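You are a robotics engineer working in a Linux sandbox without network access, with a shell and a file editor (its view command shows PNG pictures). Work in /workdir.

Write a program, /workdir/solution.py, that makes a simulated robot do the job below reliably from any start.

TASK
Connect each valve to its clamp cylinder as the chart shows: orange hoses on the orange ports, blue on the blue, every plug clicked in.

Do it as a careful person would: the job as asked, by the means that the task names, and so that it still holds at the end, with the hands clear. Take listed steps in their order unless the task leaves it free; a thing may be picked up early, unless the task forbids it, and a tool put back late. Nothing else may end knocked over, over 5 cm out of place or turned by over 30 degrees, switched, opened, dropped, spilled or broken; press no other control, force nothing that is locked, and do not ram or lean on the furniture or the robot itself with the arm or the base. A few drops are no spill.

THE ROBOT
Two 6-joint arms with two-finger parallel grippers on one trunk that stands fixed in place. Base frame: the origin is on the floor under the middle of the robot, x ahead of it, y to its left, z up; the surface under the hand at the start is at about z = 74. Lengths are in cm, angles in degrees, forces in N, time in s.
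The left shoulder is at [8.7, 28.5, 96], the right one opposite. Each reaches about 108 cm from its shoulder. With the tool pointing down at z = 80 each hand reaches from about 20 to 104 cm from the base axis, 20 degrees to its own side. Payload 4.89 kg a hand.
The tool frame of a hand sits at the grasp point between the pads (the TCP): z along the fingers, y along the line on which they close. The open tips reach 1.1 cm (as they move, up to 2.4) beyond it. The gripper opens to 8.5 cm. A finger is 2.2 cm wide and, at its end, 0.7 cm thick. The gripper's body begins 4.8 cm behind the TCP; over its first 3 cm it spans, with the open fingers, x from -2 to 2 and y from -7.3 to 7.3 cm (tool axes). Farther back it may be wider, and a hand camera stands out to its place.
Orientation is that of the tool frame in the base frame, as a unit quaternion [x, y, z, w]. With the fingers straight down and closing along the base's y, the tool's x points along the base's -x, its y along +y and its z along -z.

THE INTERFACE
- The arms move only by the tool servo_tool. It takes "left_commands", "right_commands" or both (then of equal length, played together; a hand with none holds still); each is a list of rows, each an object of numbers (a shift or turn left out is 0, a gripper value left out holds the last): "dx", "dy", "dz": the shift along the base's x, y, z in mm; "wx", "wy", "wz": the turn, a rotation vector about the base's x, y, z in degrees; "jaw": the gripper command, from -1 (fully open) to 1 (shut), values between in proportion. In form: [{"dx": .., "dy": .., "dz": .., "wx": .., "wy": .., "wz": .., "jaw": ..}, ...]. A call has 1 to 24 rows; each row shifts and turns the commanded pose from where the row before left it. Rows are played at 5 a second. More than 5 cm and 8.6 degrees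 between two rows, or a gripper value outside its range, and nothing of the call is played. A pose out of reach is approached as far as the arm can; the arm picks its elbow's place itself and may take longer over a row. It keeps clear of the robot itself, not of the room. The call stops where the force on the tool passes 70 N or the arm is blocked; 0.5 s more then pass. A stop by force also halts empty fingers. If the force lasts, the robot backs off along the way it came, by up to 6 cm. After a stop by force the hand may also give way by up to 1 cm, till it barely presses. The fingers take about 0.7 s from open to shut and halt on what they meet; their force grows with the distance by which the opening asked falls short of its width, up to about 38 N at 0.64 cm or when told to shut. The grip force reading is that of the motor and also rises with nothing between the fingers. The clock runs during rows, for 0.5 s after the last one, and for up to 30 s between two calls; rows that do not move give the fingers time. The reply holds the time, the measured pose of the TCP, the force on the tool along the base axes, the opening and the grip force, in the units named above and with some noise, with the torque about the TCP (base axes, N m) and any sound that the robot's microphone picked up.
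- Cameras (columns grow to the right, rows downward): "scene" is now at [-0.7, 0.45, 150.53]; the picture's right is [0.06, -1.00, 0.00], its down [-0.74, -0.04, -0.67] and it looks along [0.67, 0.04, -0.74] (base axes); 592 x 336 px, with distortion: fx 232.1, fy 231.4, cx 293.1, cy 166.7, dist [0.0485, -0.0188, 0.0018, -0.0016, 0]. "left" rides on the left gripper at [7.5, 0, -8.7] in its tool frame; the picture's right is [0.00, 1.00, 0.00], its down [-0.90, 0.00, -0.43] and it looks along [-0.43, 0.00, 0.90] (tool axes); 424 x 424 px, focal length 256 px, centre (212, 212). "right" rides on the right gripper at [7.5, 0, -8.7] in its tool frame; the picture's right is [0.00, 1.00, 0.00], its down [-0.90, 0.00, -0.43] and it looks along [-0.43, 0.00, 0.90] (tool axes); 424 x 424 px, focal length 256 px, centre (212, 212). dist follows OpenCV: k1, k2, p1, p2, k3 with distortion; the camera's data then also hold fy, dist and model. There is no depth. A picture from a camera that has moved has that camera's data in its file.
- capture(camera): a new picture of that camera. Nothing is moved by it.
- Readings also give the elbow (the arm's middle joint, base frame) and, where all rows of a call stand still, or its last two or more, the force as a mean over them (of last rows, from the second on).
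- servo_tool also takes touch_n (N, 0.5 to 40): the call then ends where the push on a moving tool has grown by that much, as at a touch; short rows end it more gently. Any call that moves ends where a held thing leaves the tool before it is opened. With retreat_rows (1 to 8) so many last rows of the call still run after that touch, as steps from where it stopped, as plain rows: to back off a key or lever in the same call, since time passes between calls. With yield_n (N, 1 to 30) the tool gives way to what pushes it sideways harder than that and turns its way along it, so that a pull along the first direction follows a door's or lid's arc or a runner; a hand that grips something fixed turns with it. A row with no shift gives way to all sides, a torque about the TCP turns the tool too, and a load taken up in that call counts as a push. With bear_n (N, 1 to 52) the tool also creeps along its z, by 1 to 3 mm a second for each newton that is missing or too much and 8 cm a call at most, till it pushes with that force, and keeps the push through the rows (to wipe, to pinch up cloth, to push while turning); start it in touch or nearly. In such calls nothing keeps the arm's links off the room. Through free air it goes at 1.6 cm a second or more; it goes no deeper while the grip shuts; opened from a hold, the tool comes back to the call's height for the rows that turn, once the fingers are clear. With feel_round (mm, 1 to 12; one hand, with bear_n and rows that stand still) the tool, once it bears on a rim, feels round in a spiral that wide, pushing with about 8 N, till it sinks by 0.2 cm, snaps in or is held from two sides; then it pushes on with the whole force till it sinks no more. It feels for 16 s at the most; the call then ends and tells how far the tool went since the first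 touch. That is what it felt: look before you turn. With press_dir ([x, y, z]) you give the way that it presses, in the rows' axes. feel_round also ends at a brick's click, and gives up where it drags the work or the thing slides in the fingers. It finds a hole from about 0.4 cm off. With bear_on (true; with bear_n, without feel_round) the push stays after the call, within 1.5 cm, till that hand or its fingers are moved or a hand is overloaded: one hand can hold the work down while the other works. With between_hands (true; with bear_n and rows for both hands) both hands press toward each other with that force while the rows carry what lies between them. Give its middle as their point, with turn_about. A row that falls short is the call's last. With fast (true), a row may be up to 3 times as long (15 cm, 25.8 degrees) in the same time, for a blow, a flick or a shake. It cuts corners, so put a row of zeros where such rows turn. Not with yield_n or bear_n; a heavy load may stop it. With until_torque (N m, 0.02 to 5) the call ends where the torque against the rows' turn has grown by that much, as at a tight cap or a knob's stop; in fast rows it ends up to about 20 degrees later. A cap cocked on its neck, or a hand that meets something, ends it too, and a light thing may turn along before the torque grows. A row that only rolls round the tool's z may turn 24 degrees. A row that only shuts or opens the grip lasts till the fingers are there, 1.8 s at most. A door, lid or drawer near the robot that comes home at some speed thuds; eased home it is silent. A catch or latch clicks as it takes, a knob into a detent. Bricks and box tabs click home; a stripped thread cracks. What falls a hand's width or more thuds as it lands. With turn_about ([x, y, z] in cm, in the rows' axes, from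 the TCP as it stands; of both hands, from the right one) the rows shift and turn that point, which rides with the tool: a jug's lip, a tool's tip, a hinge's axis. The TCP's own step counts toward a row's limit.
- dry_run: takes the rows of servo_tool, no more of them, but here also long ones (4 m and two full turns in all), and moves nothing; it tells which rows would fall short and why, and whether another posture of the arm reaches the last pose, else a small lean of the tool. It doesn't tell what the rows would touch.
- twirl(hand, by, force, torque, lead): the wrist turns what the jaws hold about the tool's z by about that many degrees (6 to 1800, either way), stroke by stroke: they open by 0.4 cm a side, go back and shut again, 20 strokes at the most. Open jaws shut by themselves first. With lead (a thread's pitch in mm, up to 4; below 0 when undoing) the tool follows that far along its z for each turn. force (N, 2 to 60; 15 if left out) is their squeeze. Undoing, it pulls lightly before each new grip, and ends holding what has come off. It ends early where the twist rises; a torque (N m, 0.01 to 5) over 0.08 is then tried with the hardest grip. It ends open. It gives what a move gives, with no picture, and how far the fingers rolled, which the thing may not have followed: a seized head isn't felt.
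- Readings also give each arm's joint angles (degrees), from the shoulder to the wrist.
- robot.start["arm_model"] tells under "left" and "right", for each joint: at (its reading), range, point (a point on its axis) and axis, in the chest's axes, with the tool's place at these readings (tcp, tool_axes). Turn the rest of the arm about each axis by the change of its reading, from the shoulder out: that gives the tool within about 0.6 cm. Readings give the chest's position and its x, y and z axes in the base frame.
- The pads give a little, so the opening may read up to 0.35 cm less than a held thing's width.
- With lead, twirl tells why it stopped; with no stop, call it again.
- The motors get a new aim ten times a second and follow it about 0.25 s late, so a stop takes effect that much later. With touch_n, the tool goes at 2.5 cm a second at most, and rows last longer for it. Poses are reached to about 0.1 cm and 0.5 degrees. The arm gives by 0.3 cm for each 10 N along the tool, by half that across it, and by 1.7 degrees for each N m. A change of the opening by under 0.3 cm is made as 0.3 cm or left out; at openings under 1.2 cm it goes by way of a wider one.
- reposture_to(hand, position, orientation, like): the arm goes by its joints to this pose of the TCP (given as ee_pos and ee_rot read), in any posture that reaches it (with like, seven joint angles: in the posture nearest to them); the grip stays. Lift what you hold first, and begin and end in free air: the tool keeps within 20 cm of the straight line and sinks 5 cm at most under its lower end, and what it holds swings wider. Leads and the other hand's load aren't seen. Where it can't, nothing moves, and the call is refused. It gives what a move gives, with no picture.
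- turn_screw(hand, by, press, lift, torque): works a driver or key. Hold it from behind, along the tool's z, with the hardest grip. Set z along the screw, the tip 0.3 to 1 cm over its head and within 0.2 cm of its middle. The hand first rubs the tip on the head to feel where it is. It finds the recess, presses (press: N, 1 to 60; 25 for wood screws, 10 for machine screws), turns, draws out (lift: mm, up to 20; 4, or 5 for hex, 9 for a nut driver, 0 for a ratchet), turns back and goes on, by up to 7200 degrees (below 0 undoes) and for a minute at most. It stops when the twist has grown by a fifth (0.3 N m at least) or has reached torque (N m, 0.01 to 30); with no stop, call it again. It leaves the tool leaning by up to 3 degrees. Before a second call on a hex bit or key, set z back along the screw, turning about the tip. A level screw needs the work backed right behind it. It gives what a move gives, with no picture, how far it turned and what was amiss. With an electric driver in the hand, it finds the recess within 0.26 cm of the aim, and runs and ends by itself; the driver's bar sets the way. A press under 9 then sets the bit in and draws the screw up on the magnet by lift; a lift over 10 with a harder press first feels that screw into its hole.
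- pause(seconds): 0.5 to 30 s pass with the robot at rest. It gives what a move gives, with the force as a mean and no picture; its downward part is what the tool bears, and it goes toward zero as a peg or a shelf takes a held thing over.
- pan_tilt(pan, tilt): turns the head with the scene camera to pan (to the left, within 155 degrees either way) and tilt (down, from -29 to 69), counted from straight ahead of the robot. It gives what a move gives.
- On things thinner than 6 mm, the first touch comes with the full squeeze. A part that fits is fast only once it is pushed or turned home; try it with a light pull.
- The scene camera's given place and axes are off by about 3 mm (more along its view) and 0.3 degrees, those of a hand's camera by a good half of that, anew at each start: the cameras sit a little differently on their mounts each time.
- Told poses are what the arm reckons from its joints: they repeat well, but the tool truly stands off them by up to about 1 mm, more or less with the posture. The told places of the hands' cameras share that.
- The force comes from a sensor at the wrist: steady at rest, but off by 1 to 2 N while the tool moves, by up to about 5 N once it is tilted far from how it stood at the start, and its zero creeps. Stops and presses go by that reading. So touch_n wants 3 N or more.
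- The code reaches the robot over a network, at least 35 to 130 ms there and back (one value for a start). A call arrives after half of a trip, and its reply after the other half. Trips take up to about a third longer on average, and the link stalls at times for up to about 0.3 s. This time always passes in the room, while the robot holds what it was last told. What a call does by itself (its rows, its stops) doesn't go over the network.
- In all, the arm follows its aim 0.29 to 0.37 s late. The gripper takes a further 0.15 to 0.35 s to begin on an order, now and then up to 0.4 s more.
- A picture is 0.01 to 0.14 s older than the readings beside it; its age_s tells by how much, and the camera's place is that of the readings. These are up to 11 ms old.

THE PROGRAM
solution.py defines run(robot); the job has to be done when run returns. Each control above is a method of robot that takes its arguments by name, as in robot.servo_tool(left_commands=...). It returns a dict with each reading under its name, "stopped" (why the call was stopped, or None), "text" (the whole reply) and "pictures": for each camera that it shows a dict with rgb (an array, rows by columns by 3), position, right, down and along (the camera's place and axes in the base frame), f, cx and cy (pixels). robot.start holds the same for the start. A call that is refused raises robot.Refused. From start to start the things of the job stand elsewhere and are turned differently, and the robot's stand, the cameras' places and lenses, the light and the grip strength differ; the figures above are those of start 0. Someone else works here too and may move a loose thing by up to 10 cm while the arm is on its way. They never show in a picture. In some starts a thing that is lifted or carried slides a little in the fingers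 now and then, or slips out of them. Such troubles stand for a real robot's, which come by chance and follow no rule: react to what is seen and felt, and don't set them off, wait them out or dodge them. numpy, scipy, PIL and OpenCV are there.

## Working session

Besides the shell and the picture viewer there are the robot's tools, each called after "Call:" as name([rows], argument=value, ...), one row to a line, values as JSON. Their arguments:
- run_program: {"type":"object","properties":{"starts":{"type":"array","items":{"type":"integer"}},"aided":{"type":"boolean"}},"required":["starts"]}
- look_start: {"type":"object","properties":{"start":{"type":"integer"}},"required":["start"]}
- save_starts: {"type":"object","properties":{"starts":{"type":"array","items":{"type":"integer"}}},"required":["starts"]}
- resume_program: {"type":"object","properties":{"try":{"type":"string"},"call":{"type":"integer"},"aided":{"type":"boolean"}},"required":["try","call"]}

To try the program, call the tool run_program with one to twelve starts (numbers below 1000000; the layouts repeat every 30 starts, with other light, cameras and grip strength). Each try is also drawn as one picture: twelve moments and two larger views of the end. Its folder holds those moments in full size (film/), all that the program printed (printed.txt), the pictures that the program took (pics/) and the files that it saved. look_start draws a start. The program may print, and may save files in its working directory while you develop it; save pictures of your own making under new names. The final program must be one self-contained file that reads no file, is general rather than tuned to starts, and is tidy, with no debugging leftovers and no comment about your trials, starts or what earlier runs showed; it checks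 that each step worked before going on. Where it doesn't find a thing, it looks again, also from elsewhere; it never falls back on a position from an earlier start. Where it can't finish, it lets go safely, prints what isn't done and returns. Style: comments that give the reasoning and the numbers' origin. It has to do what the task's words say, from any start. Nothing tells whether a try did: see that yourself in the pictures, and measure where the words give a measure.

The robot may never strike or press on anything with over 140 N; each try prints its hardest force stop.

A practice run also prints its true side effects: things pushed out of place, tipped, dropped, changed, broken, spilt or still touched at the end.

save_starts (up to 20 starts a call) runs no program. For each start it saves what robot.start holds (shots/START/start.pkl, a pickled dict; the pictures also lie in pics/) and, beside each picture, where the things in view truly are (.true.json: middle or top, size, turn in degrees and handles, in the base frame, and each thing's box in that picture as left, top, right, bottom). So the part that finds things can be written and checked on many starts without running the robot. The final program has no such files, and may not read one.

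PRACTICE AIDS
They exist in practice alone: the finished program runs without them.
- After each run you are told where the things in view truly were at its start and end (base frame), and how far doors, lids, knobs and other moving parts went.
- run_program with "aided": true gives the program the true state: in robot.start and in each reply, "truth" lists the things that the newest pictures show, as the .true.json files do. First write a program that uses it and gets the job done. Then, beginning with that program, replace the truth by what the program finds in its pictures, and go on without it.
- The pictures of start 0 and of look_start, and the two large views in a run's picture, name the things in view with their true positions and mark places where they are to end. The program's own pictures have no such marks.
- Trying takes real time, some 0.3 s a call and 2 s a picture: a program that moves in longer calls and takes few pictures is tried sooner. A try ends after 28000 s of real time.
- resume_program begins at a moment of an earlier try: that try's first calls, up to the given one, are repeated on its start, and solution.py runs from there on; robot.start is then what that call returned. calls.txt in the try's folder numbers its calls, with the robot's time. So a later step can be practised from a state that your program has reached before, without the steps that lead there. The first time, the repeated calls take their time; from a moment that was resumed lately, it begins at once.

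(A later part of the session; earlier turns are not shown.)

```bash
cd /workdir; cat src/a_geometry.py src/b_arms.py src/c_view.py
```

```text
"""Connects the valves of a clamp rig to its cylinders with eight hoses, as the chart behind it shows.

The rig is found by the pattern of its coloured rings, and the chart is read by following its lines.
The hoses then go on one by one, in the order that keeps the grippers clearest of those already there:

1. One hand takes a plug from the bench, turns it tip down and carries it to the front of the rig.
2. The other hand takes the plug that hangs free, so that no loose end can catch on anything.
3. Each hand looks at its port from close by, feels for the hole and pushes till the plug is heard to click.

At the end the rig is looked over for all 16 plugs. A step that fails raises Trouble; the hands then
draw back, and the job goes on from what they hold and what is on the rig.
"""
from collections import namedtuple
from contextlib import suppress
from itertools import combinations, islice, permutations, product

import cv2
import numpy as np
from scipy.spatial.transform import Rotation
from scipy.special import expit

# ---------------------------------------------------------------- sizes (cm, degrees)
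# The sizes of the parts were measured in the hand cameras' pictures.
TABLE = 74.0                     # given by the task
ORANGE, BLUE = 0, 1
COLOUR_NAMES = ("orange", "blue")

# The rig's frame: origin in the middle of the valves' row of ports, at the ports' top;
# x away from the robot, y to the left. Valves and cylinders count from the left, as
# they do on the chart. Ports 0 to 7 are the valves', 8 to 15 the cylinders';
# even ones are orange, odd ones blue.
PORTS = np.array([(0, y + side, 0) for y in (11.1, 3.7, -3.7, -11.1) for side in (1.8, -1.8)]
                 + [(x, y, 0) for y in (12, 4, -4, -12) for x in (-9.1, -15.7)], float)
PORT_HEIGHT = 5.0                # over the table
RING_OUTER, RING_INNER, RING_THICK = 1.1, 0.63, 0.35
RIG_LOW, RIG_HIGH = np.array([-24.0, -15.5, -5.0]), np.array([5.0, 15.5, 0.0])
# The chart stands behind the valves' row and leans back.
CHART_BEHIND, CHART_LEAN, CHART_HEIGHT, CHART_HALF = 8.5, 28, 30.5, 21.0

# A plug, from its tip: metal nose and collar, coloured sleeve, metal ferrule, hose.
SLEEVE_RADIUS, SLEEVE_HALF, HOSE_RADIUS = 0.8, 1.0, 0.3
TIP_AHEAD = 3.2                  # the tip, from the sleeve's middle
SEAT_DEPTH = 1.4                 # the tip of a plug that has clicked in, under the port's top
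PLUG_TOP = 3.7                   # and the end of its ferrule, over the port's top
UNLATCHED = 0.8                  # how much higher a plug stands that only rests on the seal

PAD_HALF, PAD_END = 1.1, 2.35    # the pads in the tool frame, when nearly shut
OPEN = 8.52                      # the widest opening

UP = np.array([0.0, 0.0, 1.0])


class Trouble(Exception):
    """A step has not worked; the job takes stock and goes on from what it finds."""


class Blocked(Trouble):
    """A move has ended short of its goal."""


class NotSeen(Trouble):
    """A plug is not where it was expected."""


# ---------------------------------------------------------------- geometry
def unit(v):
    return v / np.linalg.norm(v, axis=-1, keepdims=True)


def dot(a, b):
    return np.sum(a * b, axis=-1)


def toward(azimuth):
    """The level direction at that angle from the base's x."""
    a = np.radians(azimuth)
    return np.stack([np.cos(a), np.sin(a), np.zeros_like(a)], -1)


def azimuth_of(v):
    return np.degrees(np.arctan2(v[..., 1], v[..., 0]))


def wrap(angle):
    return (angle + 180) % 360 - 180


def angle_between(a, b):
    return np.degrees(np.arccos(np.clip(dot(unit(a), unit(b)), -1, 1)))


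def yawed(azimuth):
    return Rotation.from_euler("z", azimuth, degrees=True).as_matrix()


def attitude(azimuth, tilt, bank=0.0):
    """Tool axes with the camera's side toward azimuth and the gripper leaning that way by tilt."""
    angles = np.stack(np.broadcast_arrays(azimuth, tilt, bank + 180.0), -1)
    return Rotation.from_euler("ZYX", angles, degrees=True).as_matrix()


def frame(z, x):
    """Axes with that z, and with x as near to the given one as it can be."""
    z = unit(z)
    x = unit(x - z * dot(x, z))
    return np.column_stack([x, np.cross(z, x), z])


class Pose(namedtuple("Pose", "p R")):
    """A frame's origin and its axes (the columns of R), in the base frame."""

    def place(self, local):
        return self.p + np.asarray(local) @ self.R.T

    def local(self, point):
        return (np.asarray(point) - self.p) @ self.R

    def shifted(self, step):
        return Pose(self.p + step, self.R)

    def backed(self, distance):
        return self.shifted(-distance * self.R[:, 2])

    def at_height(self, z):
        return self.shifted((z - self.p[2]) * UP)


class Plug(namedtuple("Plug", "centre axis")):
    """The middle of a plug's sleeve and the direction of its tip."""

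    @property
    def tip(self):
        return self.centre + TIP_AHEAD * self.axis

    def behind(self, distance):
        return self.centre - distance * self.axis

    def seen_from(self, pose):
        return Plug(pose.local(self.centre), self.axis @ pose.R)

    def carried_by(self, pose):
        return Plug(pose.place(self.centre), pose.R @ self.axis)


def standing(tip):
    return Plug(tip + TIP_AHEAD * UP, -UP)


def grip_for(slant, depth, ahead=0.0):
    """Where a plug is to lie in the tool frame.

    It is slanted against the fingers, so that its hose passes the gripper's body and the
    hand's camera sees it from the side; a slant below zero has the tip point away from the
    camera. Its axis runs `depth` inside the pads' rear corner. Their front corner is 1.35
    before the sleeve's middle, or by `ahead` more: 1.35 leaves it 0.45 over the port when
    the plug is home.
    """
    s, c = np.sin(np.radians(abs(slant))), np.cos(np.radians(slant))
    axis, across, mirror = np.array([s, 0, c]), np.array([c, 0, -s]), (np.sign(slant), 1, 1)
    along = PAD_HALF * s + PAD_END * c - 1.35 - ahead
    aside = -PAD_HALF * c - PAD_END * s + depth
    return Plug((along * axis + aside * across) * mirror, axis * mirror)


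HANGING_GRIP = grip_for(40, 1.25)
# Where the free plug comes to rest when the held one points down and the hose bends toward x. The hose
# keeps the plane of its bend; the plug's weight draws it to 7.5 aside and 9.2 lower, leaning by 9 degrees.
USUAL_HANG = Plug(np.array([7.5, 0, -9.2]), unit(np.array([-0.16, 0, -1])))


def pose_for(grip, plug, side):
    """The tool pose that puts a plug held as `grip` at `plug`, with the gripper toward `side`."""
    R = frame(plug.axis, side) @ frame(grip.axis, -UP).T
    return Pose(plug.centre - R @ grip.centre, R)


def box_distance(points, low, high):
    return np.linalg.norm(np.maximum(np.maximum(low - points, points - high), 0), axis=-1)


# ---------------------------------------------------------------- the arms
# Spheres (x, y, z, radius; tool frame) round the gripper behind its fingers, as the other
# hand's camera shows it: camera and stalk, cable box, finger linkages, body and wrist.
GRIPPER = np.array([(7.5, 0, -8.7, 2.1), (5, 0, -10.5, 1.3), (-3.8, 0, -8.5, 2.0),
                    (0, 3.6, -4, 2.2), (0, -3.6, -4, 2.2), (0, 0, -8.5, 3.9),
                    (0, 0, -13, 4.0), (0, 0, -18, 4.2)])
# Their radii, and those of the spheres that stand for the wrist's three joints, the elbow and the forearm.
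RADII = np.r_[GRIPPER[:, 3], 6, 8.5, 6, 7, 7, 5, 5, 5]
CAMERA = np.array([7.5, 0, -8.7])
CAMERA_TILT = 25.4               # between the camera's view and the fingers


class Hand:
    """One arm: its geometry, its camera's correction, and the plug that it holds."""

    def __init__(self, name, start):
        self.name = name
        self.side = 1 if name == "left" else -1
        self.lens_shift = np.zeros(3)    # the camera's true place from its told one, along its own axes
        self.grip = None         # the held plug, in the tool frame
        self.turn = 0.0          # with that plug tip down: the gripper's lean, from the way the hose bends
        self.hang = None         # and where the hose's other plug then hangs, as in USUAL_HANG
        self.sure = False        # whether that grip is good for plugging in
        model = start["arm_model"][name]
        # Of the seven joints listed, the third is fixed.
        joints = np.delete(np.array(model["point"], float), 2, 0) + start["chest position"]
        normal = unit(np.array(model["axis"][1], float))
        tcp = np.array(model["tcp"]) + start["chest position"]
        roll_axis, bend_axis = (unit(np.array(model["axis"][i], float)) for i in (6, 5))
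        centre = joints[4] + bend_axis * dot(joints[5] - joints[4], bend_axis)

        def span(a, b):
            return np.linalg.norm(np.cross(b - a, normal))

        self.shoulder = joints[0]
        self.upper, self.fore = span(joints[1], joints[2]), span(joints[2], joints[3])
        self.knuckle = span(joints[3], centre)
        self.offset = dot(centre - joints[0], normal)
        self.length = abs(dot(tcp - centre, roll_axis))

    def posture(self, p, R):
        """For many tool poses: the arm's heading, how far (degrees) its joints stay from their
        limits and from singular postures, and the centres of the spheres round its links."""
        centre = p - self.length * R[:, :, 2]
        arm = centre - self.shoulder
        level = np.maximum(np.hypot(arm[:, 0], arm[:, 1]), abs(self.offset))
        heading = azimuth_of(arm) - np.degrees(np.arcsin(self.offset / level))
        ahead, normal = toward(heading), toward(heading + 90)
        knuckle = unit(np.cross(R[:, :, 2], normal))
        wrist = centre - self.knuckle * knuckle
        fore_end = wrist - self.offset * normal
        reach = np.linalg.norm(fore_end - self.shoulder, axis=1)
        line = unit(fore_end - self.shoulder)
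        along = (self.upper ** 2 - self.fore ** 2 + reach ** 2) / (2 * reach)
        out = np.sqrt(np.maximum(self.upper ** 2 - along ** 2, 0))
        elbow = self.shoulder + along[:, None] * line + out[:, None] * np.cross(line, normal)
        fold = np.degrees(np.arccos(np.clip(
            (reach ** 2 - self.upper ** 2 - self.fore ** 2) / (2 * self.upper * self.fore), -1, 1)))
        bend = angle_between(R[:, :, 2], normal)
        roll = angle_between(R[:, :, 0], -knuckle)
        slack = np.min([fold - 15, 155 - fold, bend - 20, 160 - bend, 170 - roll,
                        dot(line, ahead) * 90], axis=0)
        links = [centre, wrist, fore_end, elbow, elbow + self.offset * normal]
        links += [fore_end + (elbow - fore_end) * k / 4 for k in (1, 2, 3)]
        gripper = p[:, None] + GRIPPER[:, :3] @ R.transpose(0, 2, 1)
        return heading, slack, np.concatenate([gripper, np.stack(links, 1)], 1)

    def angles(self, pose):
        """Azimuth, tilt and bank. The roll joint ends where the camera's side points along the
        arm, so the azimuth is counted from there: between two such, the wrist never winds up."""
        azimuth, tilt, bank = Rotation.from_matrix(pose.R).as_euler("ZYX", degrees=True)
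        heading = self.posture(pose.p[None], pose.R[None])[0][0]
        return np.array([heading + (azimuth - heading) % 360, tilt, wrap(bank - 180)])

    def path(self, a, b, shares):
        """Positions and axes at those shares of the way from pose a to pose b."""
        first, last, s = self.angles(a), self.angles(b), np.asarray(shares)[:, None]
        return a.p + s * (b.p - a.p), attitude(*(first + s * (last - first)).T)

    def sweep(self, *poses, samples=8):
        """The joints' least slack and the links' spheres on the way through those poses."""
        legs = [self.path(a, b, np.linspace(0, 1, samples)) for a, b in zip(poses, poses[1:])]
        p, R = map(np.concatenate, zip(*legs)) if legs else (poses[0].p[None], poses[0].R[None])
        _, slack, centres = self.posture(p, R)
        return slack.min(), centres


def camera_pose(position, azimuth, tilt):
    """The tool pose that puts its camera at that position."""
    R = attitude(azimuth, tilt)
    return Pose(np.asarray(position) - R @ CAMERA, R)


def jaw_command(gap):
    return float(1 - 2 * gap / OPEN)


def rows_along(p, R):
    """The rows that lead through those positions and axes."""
    turns = Rotation.from_matrix(R[1:] @ R[:-1].transpose(0, 2, 1)).as_rotvec(degrees=True)
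    return [dict(zip(("dx", "dy", "dz", "wx", "wy", "wz"), map(float, row)))
            for row in np.c_[10 * np.diff(p, axis=0), turns]]


class Driver:
    """Plays moves on the robot and keeps its latest readings."""

    def __init__(self, robot):
        self.robot = robot
        self.now = robot.start
        self.sounds = []
        self.left, self.right = self.hands = [Hand(name, robot.start) for name in ("left", "right")]

    def other(self, hand):
        return self.right if hand is self.left else self.left

    def reading(self, hand, name):
        return np.array(self.now[f"{hand.name}_{name}"], float)

    def pose(self, hand):
        return Pose(self.reading(hand, "ee_pos"), Rotation.from_quat(self.reading(hand, "ee_rot")).as_matrix())

    def holds(self, hand):
        return abs(self.reading(hand, "finger_gap") - 2 * SLEEVE_RADIUS) < 0.3

    def held(self, hand):
        return hand.grip.carried_by(self.pose(hand))

    def note(self, reply):
        self.now = reply
        if reply.get("heard"):
            self.sounds.append(str(reply["heard"]))

    def heard(self, *words):
        """Whether such a sound has come since it was last asked for."""
        found = [sound for sound in self.sounds if any(word in sound for word in words)]
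        self.sounds = [sound for sound in self.sounds if sound not in found]
        return bool(found)

    def play(self, rows, **options):
        """One call with {hand: rows}; tells why it stopped, if it did."""
        try:
            self.note(self.robot.servo_tool(**{f"{hand.name}_commands": r for hand, r in rows.items()}, **options))
        except self.robot.Refused as refusal:
            raise Blocked(f"a move was refused: {refusal}") from refusal
        for hand in self.hands:
            if hand.grip is not None and not self.holds(hand):
                hand.grip = None
                raise Trouble(f"the plug slipped out of the {hand.name} hand")
        return self.now["stopped"]

    def move(self, goals, step=4.8, jaw=None, **options):
        """Brings {hand: pose} there together, at up to `step` cm a row. Each call starts and ends
        gently, so that a hanging hose swings little; that puts its top speed at 1.5 times the mean."""
        starts = {hand: self.pose(hand) for hand in goals}
        rows_needed = 1.5 * max(max(np.linalg.norm(goal.p - starts[hand].p) / step,
                                    np.linalg.norm(hand.angles(goal) - hand.angles(starts[hand])) / 8.0)
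                                for hand, goal in goals.items())
        calls = max(1, int(np.ceil(rows_needed / 24)))
        t = np.linspace(0, 1, max(2, int(np.ceil(rows_needed / calls))) + 1)
        for call in range(calls):
            rows, ends = {}, {}
            for hand, goal in goals.items():
                p, R = hand.path(starts[hand], goal, (call + t * t * (3 - 2 * t)) / calls)
                rows[hand], ends[hand] = rows_along(p, R), p[-1]
                if jaw is not None:
                    rows[hand][0]["jaw"] = jaw_command(jaw)
            stopped = self.play(rows, **options)
            short = max(np.linalg.norm(self.pose(hand).p - end) for hand, end in ends.items())
            if stopped or short > 1.0:
                raise Blocked(f"a move ended early: {stopped or 'out of reach'}")

    def move_toward(self, goals, **options):
        """Like move, for goals that need not be reached. Hands that hinder each other go one by one."""
        try:
            self.move(goals, **options)
        except Blocked:
            for hand in goals if len(goals) > 1 else ():
                with suppress(Blocked):
                    self.move({hand: goals[hand]}, **options)

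    def would_reach(self, hand, *poses):
        """Asks the robot, which also knows its trunk and shoulders, about the way through up to six poses."""
        rows = [row for a, b in zip((self.pose(hand),) + poses, poses)
                for row in rows_along(*hand.path(a, b, np.linspace(0, 1, 5)))]
        try:
            return "fall short" not in self.robot.dry_run(**{f"{hand.name}_commands": rows})["text"]
        except self.robot.Refused:
            return False

    def open_to(self, hands, gap):
        self.play({hand: [{"jaw": jaw_command(gap)}] for hand in hands})

    def picture(self, camera):
        return View(self.robot.capture(camera=camera)["pictures"][camera])

    def look(self, hand):
        view = self.picture(hand.name)
        view.position += hand.lens_shift @ view.axes
        return view


# ---------------------------------------------------------------- pictures
COLOURED = 0.2                   # the least that a colour map shows on a part of that colour


class View:
    """A picture with its camera, and for each colour a map of how strongly it shows."""

    def __init__(self, picture):
        self.position = np.array(picture["position"], float)
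        self.axes = np.array([picture[k] for k in ("right", "down", "along")], float)
        self.focal = np.array([picture["f"], picture.get("fy", picture["f"])])
        self.middle = np.array([picture["cx"], picture["cy"]]) - 0.5     # from corners to pixel centres
        self.dist = picture.get("dist")
        self.rgb = np.asarray(picture["rgb"], np.float32)
        red, _, blue = np.moveaxis(self.rgb, 2, 0)
        # Red less blue, as a share of the brightness: about 0.5 on the orange parts, -0.4 on the
        # blue ones and under 0.15 on bench and metal. The 40 keeps the grain of dark parts out,
        # and the cap at 380 keeps highlights from washing the colour out.
        warmth = (red - blue) / (np.minimum(self.rgb.sum(2), 380) + 40)
        self.colour = (warmth, -warmth)
        # The plain difference blends evenly across a blurred edge, so edges are placed by that.
        self.contrast = (red - blue, blue - red)

    def project(self, points):
        c = (np.asarray(points) - self.position) @ self.axes.T
        x, y = np.moveaxis(c[..., :2] / np.maximum(c[..., 2:], 1e-3), -1, 0)
        if self.dist is not None:
            k1, k2, p1, p2, k3 = self.dist
            r2 = np.minimum(x * x + y * y, 3.0)       # the lens model holds only within the picture
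            gain = 1 + r2 * (k1 + r2 * (k2 + r2 * k3))
            x, y = (x * gain + 2 * p1 * x * y + p2 * (r2 + 2 * x * x),
                    y * gain + p1 * (r2 + 2 * y * y) + 2 * p2 * x * y)
        return np.stack([x, y], -1) * self.focal + self.middle

    def rays(self, pixels):
        """Directions through pixels of a hand's camera, which has no distortion."""
        xy = (np.asarray(pixels, float) - self.middle) / self.focal
        return unit(np.concatenate([xy, np.ones_like(xy[..., :1])], -1) @ self.axes)

    def sample(self, image, pixels, outside=0.0):
        flat = np.clip(pixels, -1e4, 1e4).astype(np.float32).reshape(-1, pixels.shape[-2], 2)
        values = cv2.remap(image, flat, None, cv2.INTER_LINEAR, borderValue=outside)
        return values.reshape(pixels.shape[:-1] + image.shape[2:])

    def shade(self, colour, points):
        return self.sample(self.colour[colour], self.project(points))

    def edges(self, colour, pixels, normals, reach):
        """How far along each normal, within reach, the colour ends; and where it clearly does."""
        steps = np.arange(-reach - 1.5, reach + 1.6, 0.5)
        level = self.sample(self.contrast[colour], pixels[:, None] + steps[:, None] * normals[:, None])
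        drop = level[:, :-4] - level[:, 4:]
        rows, peak = np.arange(len(drop)), 1 + drop[:, 1:-1].argmax(1)
        before, top, after = (drop[rows, peak + k] for k in (-1, 0, 1))
        shift = steps[peak + 2] + 0.25 * (after - before) / np.maximum(2 * top - before - after, 1e-3)
        inside, outside = (self.sample(self.colour[colour], pixels + (shift + k)[:, None] * normals, 1.0)
                           for k in (-2, 2.5))
        return shift, (top >= np.maximum(before, after)) & (inside > COLOURED) & (outside < inside - 0.12)


def finger_skew(view):
    """How far to the right (cm) of a hand camera's middle the fingers' plane of symmetry shows.
    Their tips are 12.5 cm from the lens and fill rows 245 to 300."""
    band = cv2.GaussianBlur(np.log(view.rgb[245:300].sum(2) + 30), (0, 0), 1.0)
    slope = np.tanh(cv2.Sobel(band, cv2.CV_32F, 1, 0) / 1.5)
    shifts = np.arange(-16, 17)
    match = np.array([-(slope * np.roll(slope[:, ::-1], shift, 1))[:, 60:-60].sum() for shift in shifts])
    best = 1 + match[1:-1].argmax()
    before, top, after = match[best - 1:best + 2]
    shift = shifts[best] + np.clip(0.5 * (after - before) / (2 * top - before - after), -1, 1)
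    return shift / 2 * 12.5 / view.focal[0]


def grid(low, high, z, pitch):
    """Points on a level plane; the first index runs along x."""
    x, y = (np.arange(a, b, pitch) for a, b in zip(low, high))
    return np.stack(np.broadcast_arrays(x[:, None], y[None, :], z), -1)


def rig_pose(x, y, z, yaw):
    return Pose(np.array([x, y, z]), Rotation.from_euler("z", yaw, degrees=True).as_matrix())


def spot_rig(view):
    """The rig's rough pose, by laying the pattern of its 16 rings over the bench; or None."""
    pitch = 0.25
    plane = grid((25, -60), (120, 60), TABLE + PORT_HEIGHT, pitch)
    warmth = view.shade(ORANGE, plane)
    spots = cv2.GaussianBlur(warmth, (0, 0), 0.6 / pitch) - cv2.GaussianBlur(warmth, (0, 0), 1.8 / pitch)
    spots = np.tanh(spots / 0.15)                     # no single ring may outweigh the others
    best = (0.35, None)                               # a full match scores 0.55 to 0.75
    for yaw in range(-30, 31):
        cells = np.round(rig_pose(0, 0, 0, yaw).place(PORTS)[:, :2] / pitch).astype(int)
        score = sum((-1) ** k * np.roll(spots, tuple(-cell), (0, 1)) for k, cell in enumerate(cells)) / 16
        at = np.unravel_index(score.argmax(), score.shape)
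        if score[at] > best[0]:
            best = (score[at], rig_pose(*plane[at], yaw))
    return best[1]
```

```bash
cd /workdir; cat src/d_vision.py src/e_bench.py
```

```text
def chart_points(rig, across, up):
    lean = np.radians(CHART_LEAN)
    return rig.place(np.stack(np.broadcast_arrays(
        CHART_BEHIND + up * np.sin(lean), across, up * np.cos(lean) - PORT_HEIGHT), -1))


def read_chart(view, rig):
    """For each valve the cylinder that the chart's lines lead to, and how far to the left of the
    rig's middle the chart stands; None if that isn't plain."""
    pitch = 0.125
    flat = grid((0, -35), (32, 35), 0, pitch)
    warmth = view.shade(ORANGE, chart_points(rig, flat[..., 1], flat[..., 0]))
    spots = cv2.GaussianBlur(warmth, (0, 0), 0.35 / pitch) - cv2.GaussianBlur(warmth, (0, 0), 1.2 / pitch)
    # Two rows of four boxes, each with an orange dot and, to its right, a blue one.
    layout = {(row, box, colour): np.round(np.array([-9.65 * row, -8.95 * box - 2.85 * colour]) / pitch).astype(int)
              for row, box, colour in product(range(2), range(4), range(2))}
    # The chart may be turned a little, so each dot is allowed 0.6 cm of play.
    near = [cv2.dilate(sign * spots, np.ones((11, 11))) + sign * spots for sign in (1, -1)]
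    score = sum(np.roll(np.tanh(near[key[2]] / 0.3), tuple(-cell), (0, 1)) for key, cell in layout.items())
    corner = np.array(np.unravel_index(score.argmax(), score.shape))
    window = np.array(list(product(range(-7, 8), repeat=2)))
    dots = {}
    for key, cell in layout.items():
        cells = (corner + cell + window) % spots.shape
        dots[key] = cells[np.argmax((-1) ** key[2] * spots[tuple(cells.T)])]
    # A line drops 1.6 cm from a valve's dot, runs straight across, and drops 1.6 cm to the cylinder's.
    stub = np.array([1.6 / pitch, 0])
    thin = warmth - cv2.medianBlur(((warmth + 1) * 127).astype(np.uint8), 21) / 127 + 1
    drawn = np.zeros((4, 4))
    for valve, cylinder, colour in product(range(4), range(4), range(2)):
        line = np.linspace(dots[0, valve, colour] - stub, dots[1, cylinder, colour] + stub, 60).round().astype(int)
        ink = cv2.dilate((-1) ** colour * thin, np.ones((3, 3)))
        drawn[valve, cylinder] += np.mean(ink[tuple((line % ink.shape).T)] > 0.05) / 2
    links = max(permutations(range(4)), key=lambda order: drawn[range(4), order].sum())
    middle = np.mean([flat[tuple(cell)][1] for cell in dots.values()])
    return (links, middle) if drawn[range(4), links].min() > 0.7 else None


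def fit_outlines(outline, views, spread, reaches, play=0.1):
    """Fits a model to the colour edges in some views.

    outline(values, view) gives for points on the model's outline their colours, places,
    tangents and outward directions. The values start at zero and are held there by `spread`.
    Each view may also be shifted by about `play` pixels, and its edges may lie a little outward
    or inward, as shading and blur make them. Returns the values, and for each view which of the
    points were seen where the model puts them.
    """
    count = len(spread)
    spread = np.r_[spread, np.tile([play, play, 0.3], len(views))]
    x = np.zeros(len(spread))

    def misses(x):
        out = []
        for view, extra, (targets, normals, _) in zip(views, x[count:].reshape(-1, 3), found):
            pixels = view.project(outline(x[:count], view)[1]) + extra[:2]
            out.append(dot(pixels - targets, normals) + extra[2])
        return out

    for reach in reaches:
        found = []
        for view, extra in zip(views, x[count:].reshape(-1, 3)):
            colours, points, tangents, outward = outline(x[:count], view)
            pixels = view.project(points)
            normals = unit(view.project(points + 0.01 * tangents) - pixels)[:, ::-1] * (1, -1)
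            normals *= np.sign(dot(view.project(points + 0.01 * outward) - pixels, normals))[:, None]
            pixels += extra[:2]
            shift, clear = np.zeros(len(points)), np.zeros(len(points), bool)
            for colour in np.unique(colours):
                its = colours == colour
                shift[its], clear[its] = view.edges(colour, pixels[its], normals[its], reach)
            found.append((pixels + np.where(clear, shift, 0)[:, None] * normals, normals, clear))
        clear = np.concatenate([f[2] for f in found])
        # Gauss-Newton; edges far from the model, which belong to other things, count less and less.
        for scale in reach * np.array([1, 0.5, 0.3, 0.2]):
            miss = np.concatenate(misses(x))
            slopes = np.array([np.concatenate(misses(x + step)) - miss for step in np.diag(spread * 1e-3)]).T * 1e3
            weight = clear / (1 + (miss / scale) ** 2) ** 2 / 0.4 ** 2       # an edge is good to 0.4 pixels
            normal = slopes.T @ (weight[:, None] * slopes) + np.eye(len(x))
            x -= spread * np.linalg.solve(normal, slopes.T @ (weight * miss) + x / spread)
    return x[:count], [f[2] & (np.abs(miss) < 1.0) for f, miss in zip(found, misses(x))]


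def fit_rig(view, rig, shift, turn, reaches):
    """The rig's pose, from its rings, if it is within about `shift` and `turn` of the given one;
    and the share of each ring's outline that was seen."""
    outward = toward(np.arange(0, 360, 15.0) + 7.5)
    tangents = np.cross(UP, outward)
    # The outer edge of a ring is its foot on the near side and its top on the far side.
    near = dot(outward, unit(view.position - rig.place(PORTS))[:, None]) > 0

    def moved(values):
        return rig_pose(*(rig.p + values[:3]), azimuth_of(rig.R[:, 0]) + values[3])

    def outline(values, _):
        centres = moved(values).place(PORTS)[:, None]
        points = np.concatenate([centres + RING_OUTER * outward - RING_THICK * near[..., None] * UP,
                                 centres + RING_INNER * outward], 1)
        return (np.repeat(np.arange(16) % 2, points.shape[1]), points.reshape(-1, 3),
                np.tile(tangents, (32, 1)), np.tile(np.r_[outward, -outward], (16, 1)))

    # A hand camera's axes are off by about 0.15 degrees, which is 0.7 pixels.
    values, seen = fit_outlines(outline, [view], [shift, shift, min(shift, 0.3), turn], reaches, play=0.7)
    return moved(values), seen[0].reshape(16, -1).mean(1)


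def sleeve_outline(plug, colour, view):
    """The sleeve's two sides and the rim where it meets the collar. Its rear end is left out:
    that face is now lit and now in shadow, so its edge can't be relied on."""
    side = unit(np.cross(plug.axis, plug.centre - view.position))
    facing = np.cross(plug.axis, side)
    lengthwise = np.linspace(-0.82, 0.82, 12)[:, None] * plug.axis
    s, c = (f(np.radians(np.linspace(-55, 55, 12)))[:, None] for f in (np.sin, np.cos))
    points = np.r_[lengthwise + SLEEVE_RADIUS * side, lengthwise - SLEEVE_RADIUS * side,
                   SLEEVE_HALF * plug.axis + SLEEVE_RADIUS * (s * side + c * facing)]
    tangents = np.r_[np.tile(plug.axis, (24, 1)), c * side - s * facing]
    return np.full(36, colour), plug.centre + points, tangents, np.repeat([side, -side, plug.axis], 12, 0)


def fit_plug(views, colour, guess, shift, turn, reaches=(6, 3, 2)):
    """A plug's pose from its sleeve's outline in some views; None unless each of them shows it.
    `shift` (along the base's axes) and `turn` (sideways, and up or down) tell how good the guess is."""
    axes = frame(guess.axis, np.cross(guess.axis, UP) + 1e-6)

    def moved(values):
        return Plug(guess.centre + values[:3], unit(axes @ np.r_[values[3:], 1]))

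    best, seen = fit_outlines(lambda values, view: sleeve_outline(moved(values), colour, view), views,
                              np.r_[np.broadcast_to(shift, 3), np.radians(np.broadcast_to(turn, 2))], reaches)
    return moved(best) if np.reshape(seen, (len(views), 3, -1)).mean(2).min() > 0.45 else None


# What a plug looks like, as points on it and beside it: (along its axis, across it, toward the camera).
# It is coloured on the sleeve and the hose; not so on the ferrule between them, on collar and nose,
# and beside them all. Each of these marks has to be found, at least in part.
PLUG_MARKS = (
    (1, [(along, across, 0.6) for along, across in product((-0.65, 0, 0.65), (-0.5, 0, 0.5))]),
    (1, [(along, 0, 0.3) for along in (-2.4, -2.7, -3.0)]),
    (-1, [(-1.5, 0, 0.45), (-1.7, 0, 0.45)]),
    (-1, [(1.45, across, 0.6) for across in (-0.5, 0, 0.5)] + [(2.5, 0, 0.3), (2.9, 0, 0.3)]),
    (-1, list(product((-0.6, 0, 0.6), (-1.15, 1.15), [0]))),
    (-1, list(product((-1.6, -2.4, -3.0), (-0.7, 0.7), [0]))))


def spot_plugs(view, colour, point, normal, axes):
    """Plugs of a colour whose sleeves lie about in that plane and point along one of `axes`."""
    rays = view.rays(np.stack(np.meshgrid(*map(np.arange, view.rgb.shape[1::-1])), -1))
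    reach = dot(point - view.position, normal) / np.minimum(dot(rays, normal), -1e-3)
    # A point in a sleeve can be 0.5 cm from every edge; a hose's radius is only 0.3.
    thick = cv2.distanceTransform((view.colour[colour] > COLOURED).astype(np.uint8), cv2.DIST_L2, 5)
    cores = (thick * reach * dot(rays, view.axes[2]) / view.focal[0] > 0.5) & (reach < 60)
    centres = view.position + rays[cores] * reach[cores, None]
    centres = centres[np.unique(np.round(centres / 0.2), axis=0, return_index=True)[1]]
    scored = []
    for centre in centres:
        sides = unit(np.cross(axes, centre - view.position))
        frames = np.stack([axes, sides, np.cross(axes, sides)], 1)
        shown = [sign * (view.shade(colour, centre + np.array(at) @ frames) - COLOURED) for sign, at in PLUG_MARKS]
        score = np.prod([expit(mark / 0.04).mean(1) for mark in shown], 0)
        scored.append((score.max(), Plug(centre, axes[score.argmax()])))
    plugs = []
    for score, plug in sorted(scored, key=lambda entry: -entry[0]):
        if score > 0.25 and all(np.linalg.norm(plug.centre - other.centre) > 1.4 for other in plugs):
            plugs.append(plug)
    return plugs


def plug_near(view, colour, guess, within):
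    """The plug that a view shows about where it is guessed to lie or hang; or None."""
    if guess.axis[2] > -0.7:
        normal, shift, turn = UP, (0.5, 0.5, 0.1), (8, 3)
    else:
        normal, shift, turn = unit(view.position - guess.centre), 0.7, 8
    turns = Rotation.from_rotvec(np.arange(-40, 41, 4)[:, None] * normal, degrees=True)
    spotted = spot_plugs(view, colour, guess.centre, normal, turns.apply(guess.axis))
    for plug in sorted(spotted, key=lambda plug: np.linalg.norm(plug.centre - guess.centre)):
        plug = fit_plug([view], colour, plug, shift, turn)
        if plug is not None and np.linalg.norm(plug.centre - guess.centre) < within:
            return plug
    return None


def plugs_in_space(views, colour, around):
    """Plugs within about 10 cm of that point's distance from the cameras, seen in two of the views."""
    spotted = []
    for view in views:
        normal = -view.axes[2]
        axes = toward(np.arange(0, 360, 6.0)) @ view.axes
        spotted.append([(view, plug) for nearer in (9, 4.5, 0, -6)
                        for plug in spot_plugs(view, colour, around + nearer * normal, normal, axes)])
    for first, second in combinations(spotted, 2):
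        for (view_a, a), (view_b, b) in product(first, second):
            rays = unit(np.array([a.centre - view_a.position, b.centre - view_b.position]))
            reach = np.linalg.lstsq(rays.T * (1, -1), view_b.position - view_a.position, rcond=None)[0]
            points = np.array([view_a.position, view_b.position]) + reach[:, None] * rays
            if np.linalg.norm(points[0] - points[1]) < 1.0:
                # Each view gives a plane that holds the plug's axis.
                axis = unit(np.cross(np.cross(rays[0], a.axis), np.cross(rays[1], b.axis)) + 1e-9)
                guess = Plug(points.mean(0), axis * np.sign(dot(axis, a.axis)))
                plug = fit_plug([view_a, view_b], colour, guess, 0.5, 15, (4, 3, 2))
                if plug is not None:
                    yield plug


def shows_open(view, port):
    """Whether a view shows a port's hole. That has under 0.3 of its ring's brightness; a plug has over 0.5."""
    hole, ring = (view.sample(view.rgb, view.project(port + radius * toward(np.arange(0, 360, 30.0)))).max(1)
                  for radius in (0.15, (RING_INNER + RING_OUTER) / 2))
    return hole.min() < 0.35 * np.median(ring)


def shows_seated(view, colour, port):
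    """Whether a view from aside and above shows a sleeve just where that of a seated plug would be.
    A plug that has come unlatched shows its collar at the lowest points."""
    centre = standing(port - SEAT_DEPTH * UP).centre
    rim = SLEEVE_RADIUS * toward(azimuth_of(view.position - centre) + np.array([-30, 0, 30]))
    points = centre + rim[:, None] + np.array([-0.6, 0, 0.6])[:, None] * UP
    return view.shade(colour, points).min() > COLOURED


# ---------------------------------------------------------------- hoses on the bench
# A plug on the bench. side: +1 if its hose bends off to the plug's right, else -1.
# whole: its hose shows unbroken up to the other plug, so nothing lies on it.
# crosses: its hose touches one of the other colour. clutter: points on the things round it.
Loose = namedtuple("Loose", "plug colour side whole crosses clutter")
Grasp = namedtuple("Grasp", "cost grip side opening sure style")


def plug_surface(plug):
    """Points on the upper half of a lying plug: ferrule, sleeve and collar, nose."""
    along = np.arange(-2, TIP_AHEAD + 0.1, 0.2)
    radius = np.select([along < -SLEEVE_HALF, along < 2], [0.45, SLEEVE_RADIUS], 0.3)
    turns = np.radians(np.arange(0, 181, 20))[:, None]
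    ring = np.cos(turns) * unit(np.cross(plug.axis, UP)) + np.sin(turns) * UP
    return (plug.centre + along[:, None, None] * plug.axis + radius[:, None, None] * ring).reshape(-1, 3)


def on_bench(view, mask, height):
    """The points at that height over the bench which the pixels of a mask show."""
    rays = view.rays(np.argwhere(mask)[:, ::-1])
    return view.position + rays * (TABLE + height - view.position[2]) / rays[:, 2:]


def survey_bench(view, rig):
    """The plugs that lie in a view from above."""
    masks = [(shade > COLOURED).astype(np.uint8) for shade in view.colour]
    labels = [cv2.connectedComponents(mask)[1] for mask in masks]
    found, hoses = [], masks[0] | masks[1]
    for colour in (ORANGE, BLUE):
        for guess in spot_plugs(view, colour, (TABLE + SLEEVE_RADIUS) * UP, UP, toward(np.arange(0, 360, 5.0))):
            plug = fit_plug([view], colour, guess, (0.3, 0.3, 0.1), (6, 3), (3, 2))
            # A plug that stands on a port looks much like one that lies on the bench behind it.
            off_ports = np.cross(rig.place(PORTS) + 2 * UP - view.position, unit(guess.centre - view.position))
            if plug is not None and np.linalg.norm(off_ports, axis=1).min() > 2.5:
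                stub = view.project(plug.behind(np.linspace(2.2, 3.2, 6)[:, None]))
                found.append((plug, colour, int(view.sample(labels[colour].astype(np.float32), stub.round()).max())))
                outline = cv2.convexHull(view.project(plug_surface(plug)).round().astype(np.int32))
                cv2.fillPoly(hoses, [outline], 0)
                cv2.polylines(hoses, [outline], True, 0, 5)
    # Next to its plug, or across another, a hose's top is 1.1 over the bench.
    hose_tops = on_bench(view, hoses, 0.7) + 0.4 * UP
    loose = []
    for plug, colour, label in found:
        hose = (labels[colour] == label) & (label > 0)
        others = [other for other in found if other[0] is not plug]
        whole = label > 0 and any(other[1:] == (colour, label) for other in others)
        # The bend tells the side even if the legs lie crossed. Where it is hidden, the nearest like plug does.
        course = on_bench(view, hose, 0.7) - plug.centre
        behind = -dot(course, plug.axis)
        lead = course[behind > 0.7 * behind.max(initial=0)]
        if not whole:
            lead = min((other.centre - plug.centre for other, its, _ in others if its == colour),
                       key=np.linalg.norm, default=lead)
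        clutter = np.vstack([hose_tops] + [plug_surface(other[0]) for other in others])
        loose.append(Loose(plug, colour, 1 if dot(lead, np.cross(plug.axis, UP)).sum() > 0 else -1, whole,
                           bool((cv2.dilate(hose.astype(np.uint8), np.ones((7, 7))) & masks[1 - colour]).any()),
                           clutter[np.linalg.norm(clutter - plug.centre, axis=1) < 6]))
    return loose


def spot_tubes(view):
    """(point, direction) where a view from above shows a single straight piece of hose with room on
    each side for a finger, which comes down 1 to 1.7 from its middle."""
    azimuths = np.arange(0, 180, 10.0)
    frames = np.stack([toward(azimuths), toward(azimuths + 90)], 1)
    tube = np.array(list(product((-1.6, -0.8, 0.8, 1.6), [0]))) @ frames
    beside = np.array(list(product(np.linspace(-1.2, 1.2, 5), (-2.1, -1.6, -1.1, 1.1, 1.6, 2.1)))
                      + list(product((-2, -1, 0, 1, 2), (-0.75, 0.75)))) @ frames
    for colour in (ORANGE, BLUE):
        depth = cv2.distanceTransform((view.colour[colour] > COLOURED).astype(np.uint8), cv2.DIST_L2, 5)
        points = on_bench(view, (depth > 0) & (depth >= cv2.dilate(depth, np.ones((3, 3)))), HOSE_RADIUS)
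        for point in points[np.unique(np.round(points / 0.5), axis=0, return_index=True)[1]]:
            clear = np.abs(view.shade(colour, point + beside)).max(1) < COLOURED
            fit = clear * view.shade(colour, point + tube).min(1)
            if fit.max() > COLOURED:
                yield point, frames[fit.argmax(), 0]


def grasps(item):
    """Ways to grip a lying plug. A flat grip along the plug will also do for plugging it in. A steep
    one needs less room and suits a plug that points any way, but has to be changed afterwards.
    Rolled sideways by 12 degrees, it has only 0.4 of the plug's side but reaches 5 cm farther."""
    for style in ((36, 0, 0), (42, 0, 0), (70, 0, 0), (70, 1, 0), (-70, 0, 0), (-70, 1, 0), (78, 0, 12), (78, 0, -12)):
        slant, ahead, roll = style
        # A plug's axis is 0.8 over the bench and the pads' corner 0.1.
        grip = grip_for(slant, SLEEVE_RADIUS - 0.1, ahead)
        x, y, z = pose_for(grip, item.plug, UP).local(item.clutter).T
        # The play on each side of a finger that comes down between the plug and the nearest thing.
        # A finger is 0.7 thick at its pad's end and twice that from 1 cm farther back.
        abreast = np.abs(x) < PAD_HALF + 0.2
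        pad, back = ((np.abs(y[abreast & (z < end + 0.2)]).min(initial=5) - SLEEVE_RADIUS - thick) / 2
                     for thick, end in ((0.7, PAD_END), (1.4, PAD_END - 1)))
        opening = 2 * (SLEEVE_RADIUS + np.clip(back, 0.25, 0.4 if roll else 0.8))
        sure = 0 < slant < 45
        cramp = (max(0.45 - pad, 0) / 0.2) ** 2 + 2 * np.clip(1 - back / 0.3, 0, 1)
        yield Grasp(cramp + abs(slant - 36) / 100 + ahead + abs(roll) / 4 + 3 * (not sure), grip,
                    Rotation.from_rotvec(roll * item.plug.axis, degrees=True).apply(UP), opening, sure, style)
```

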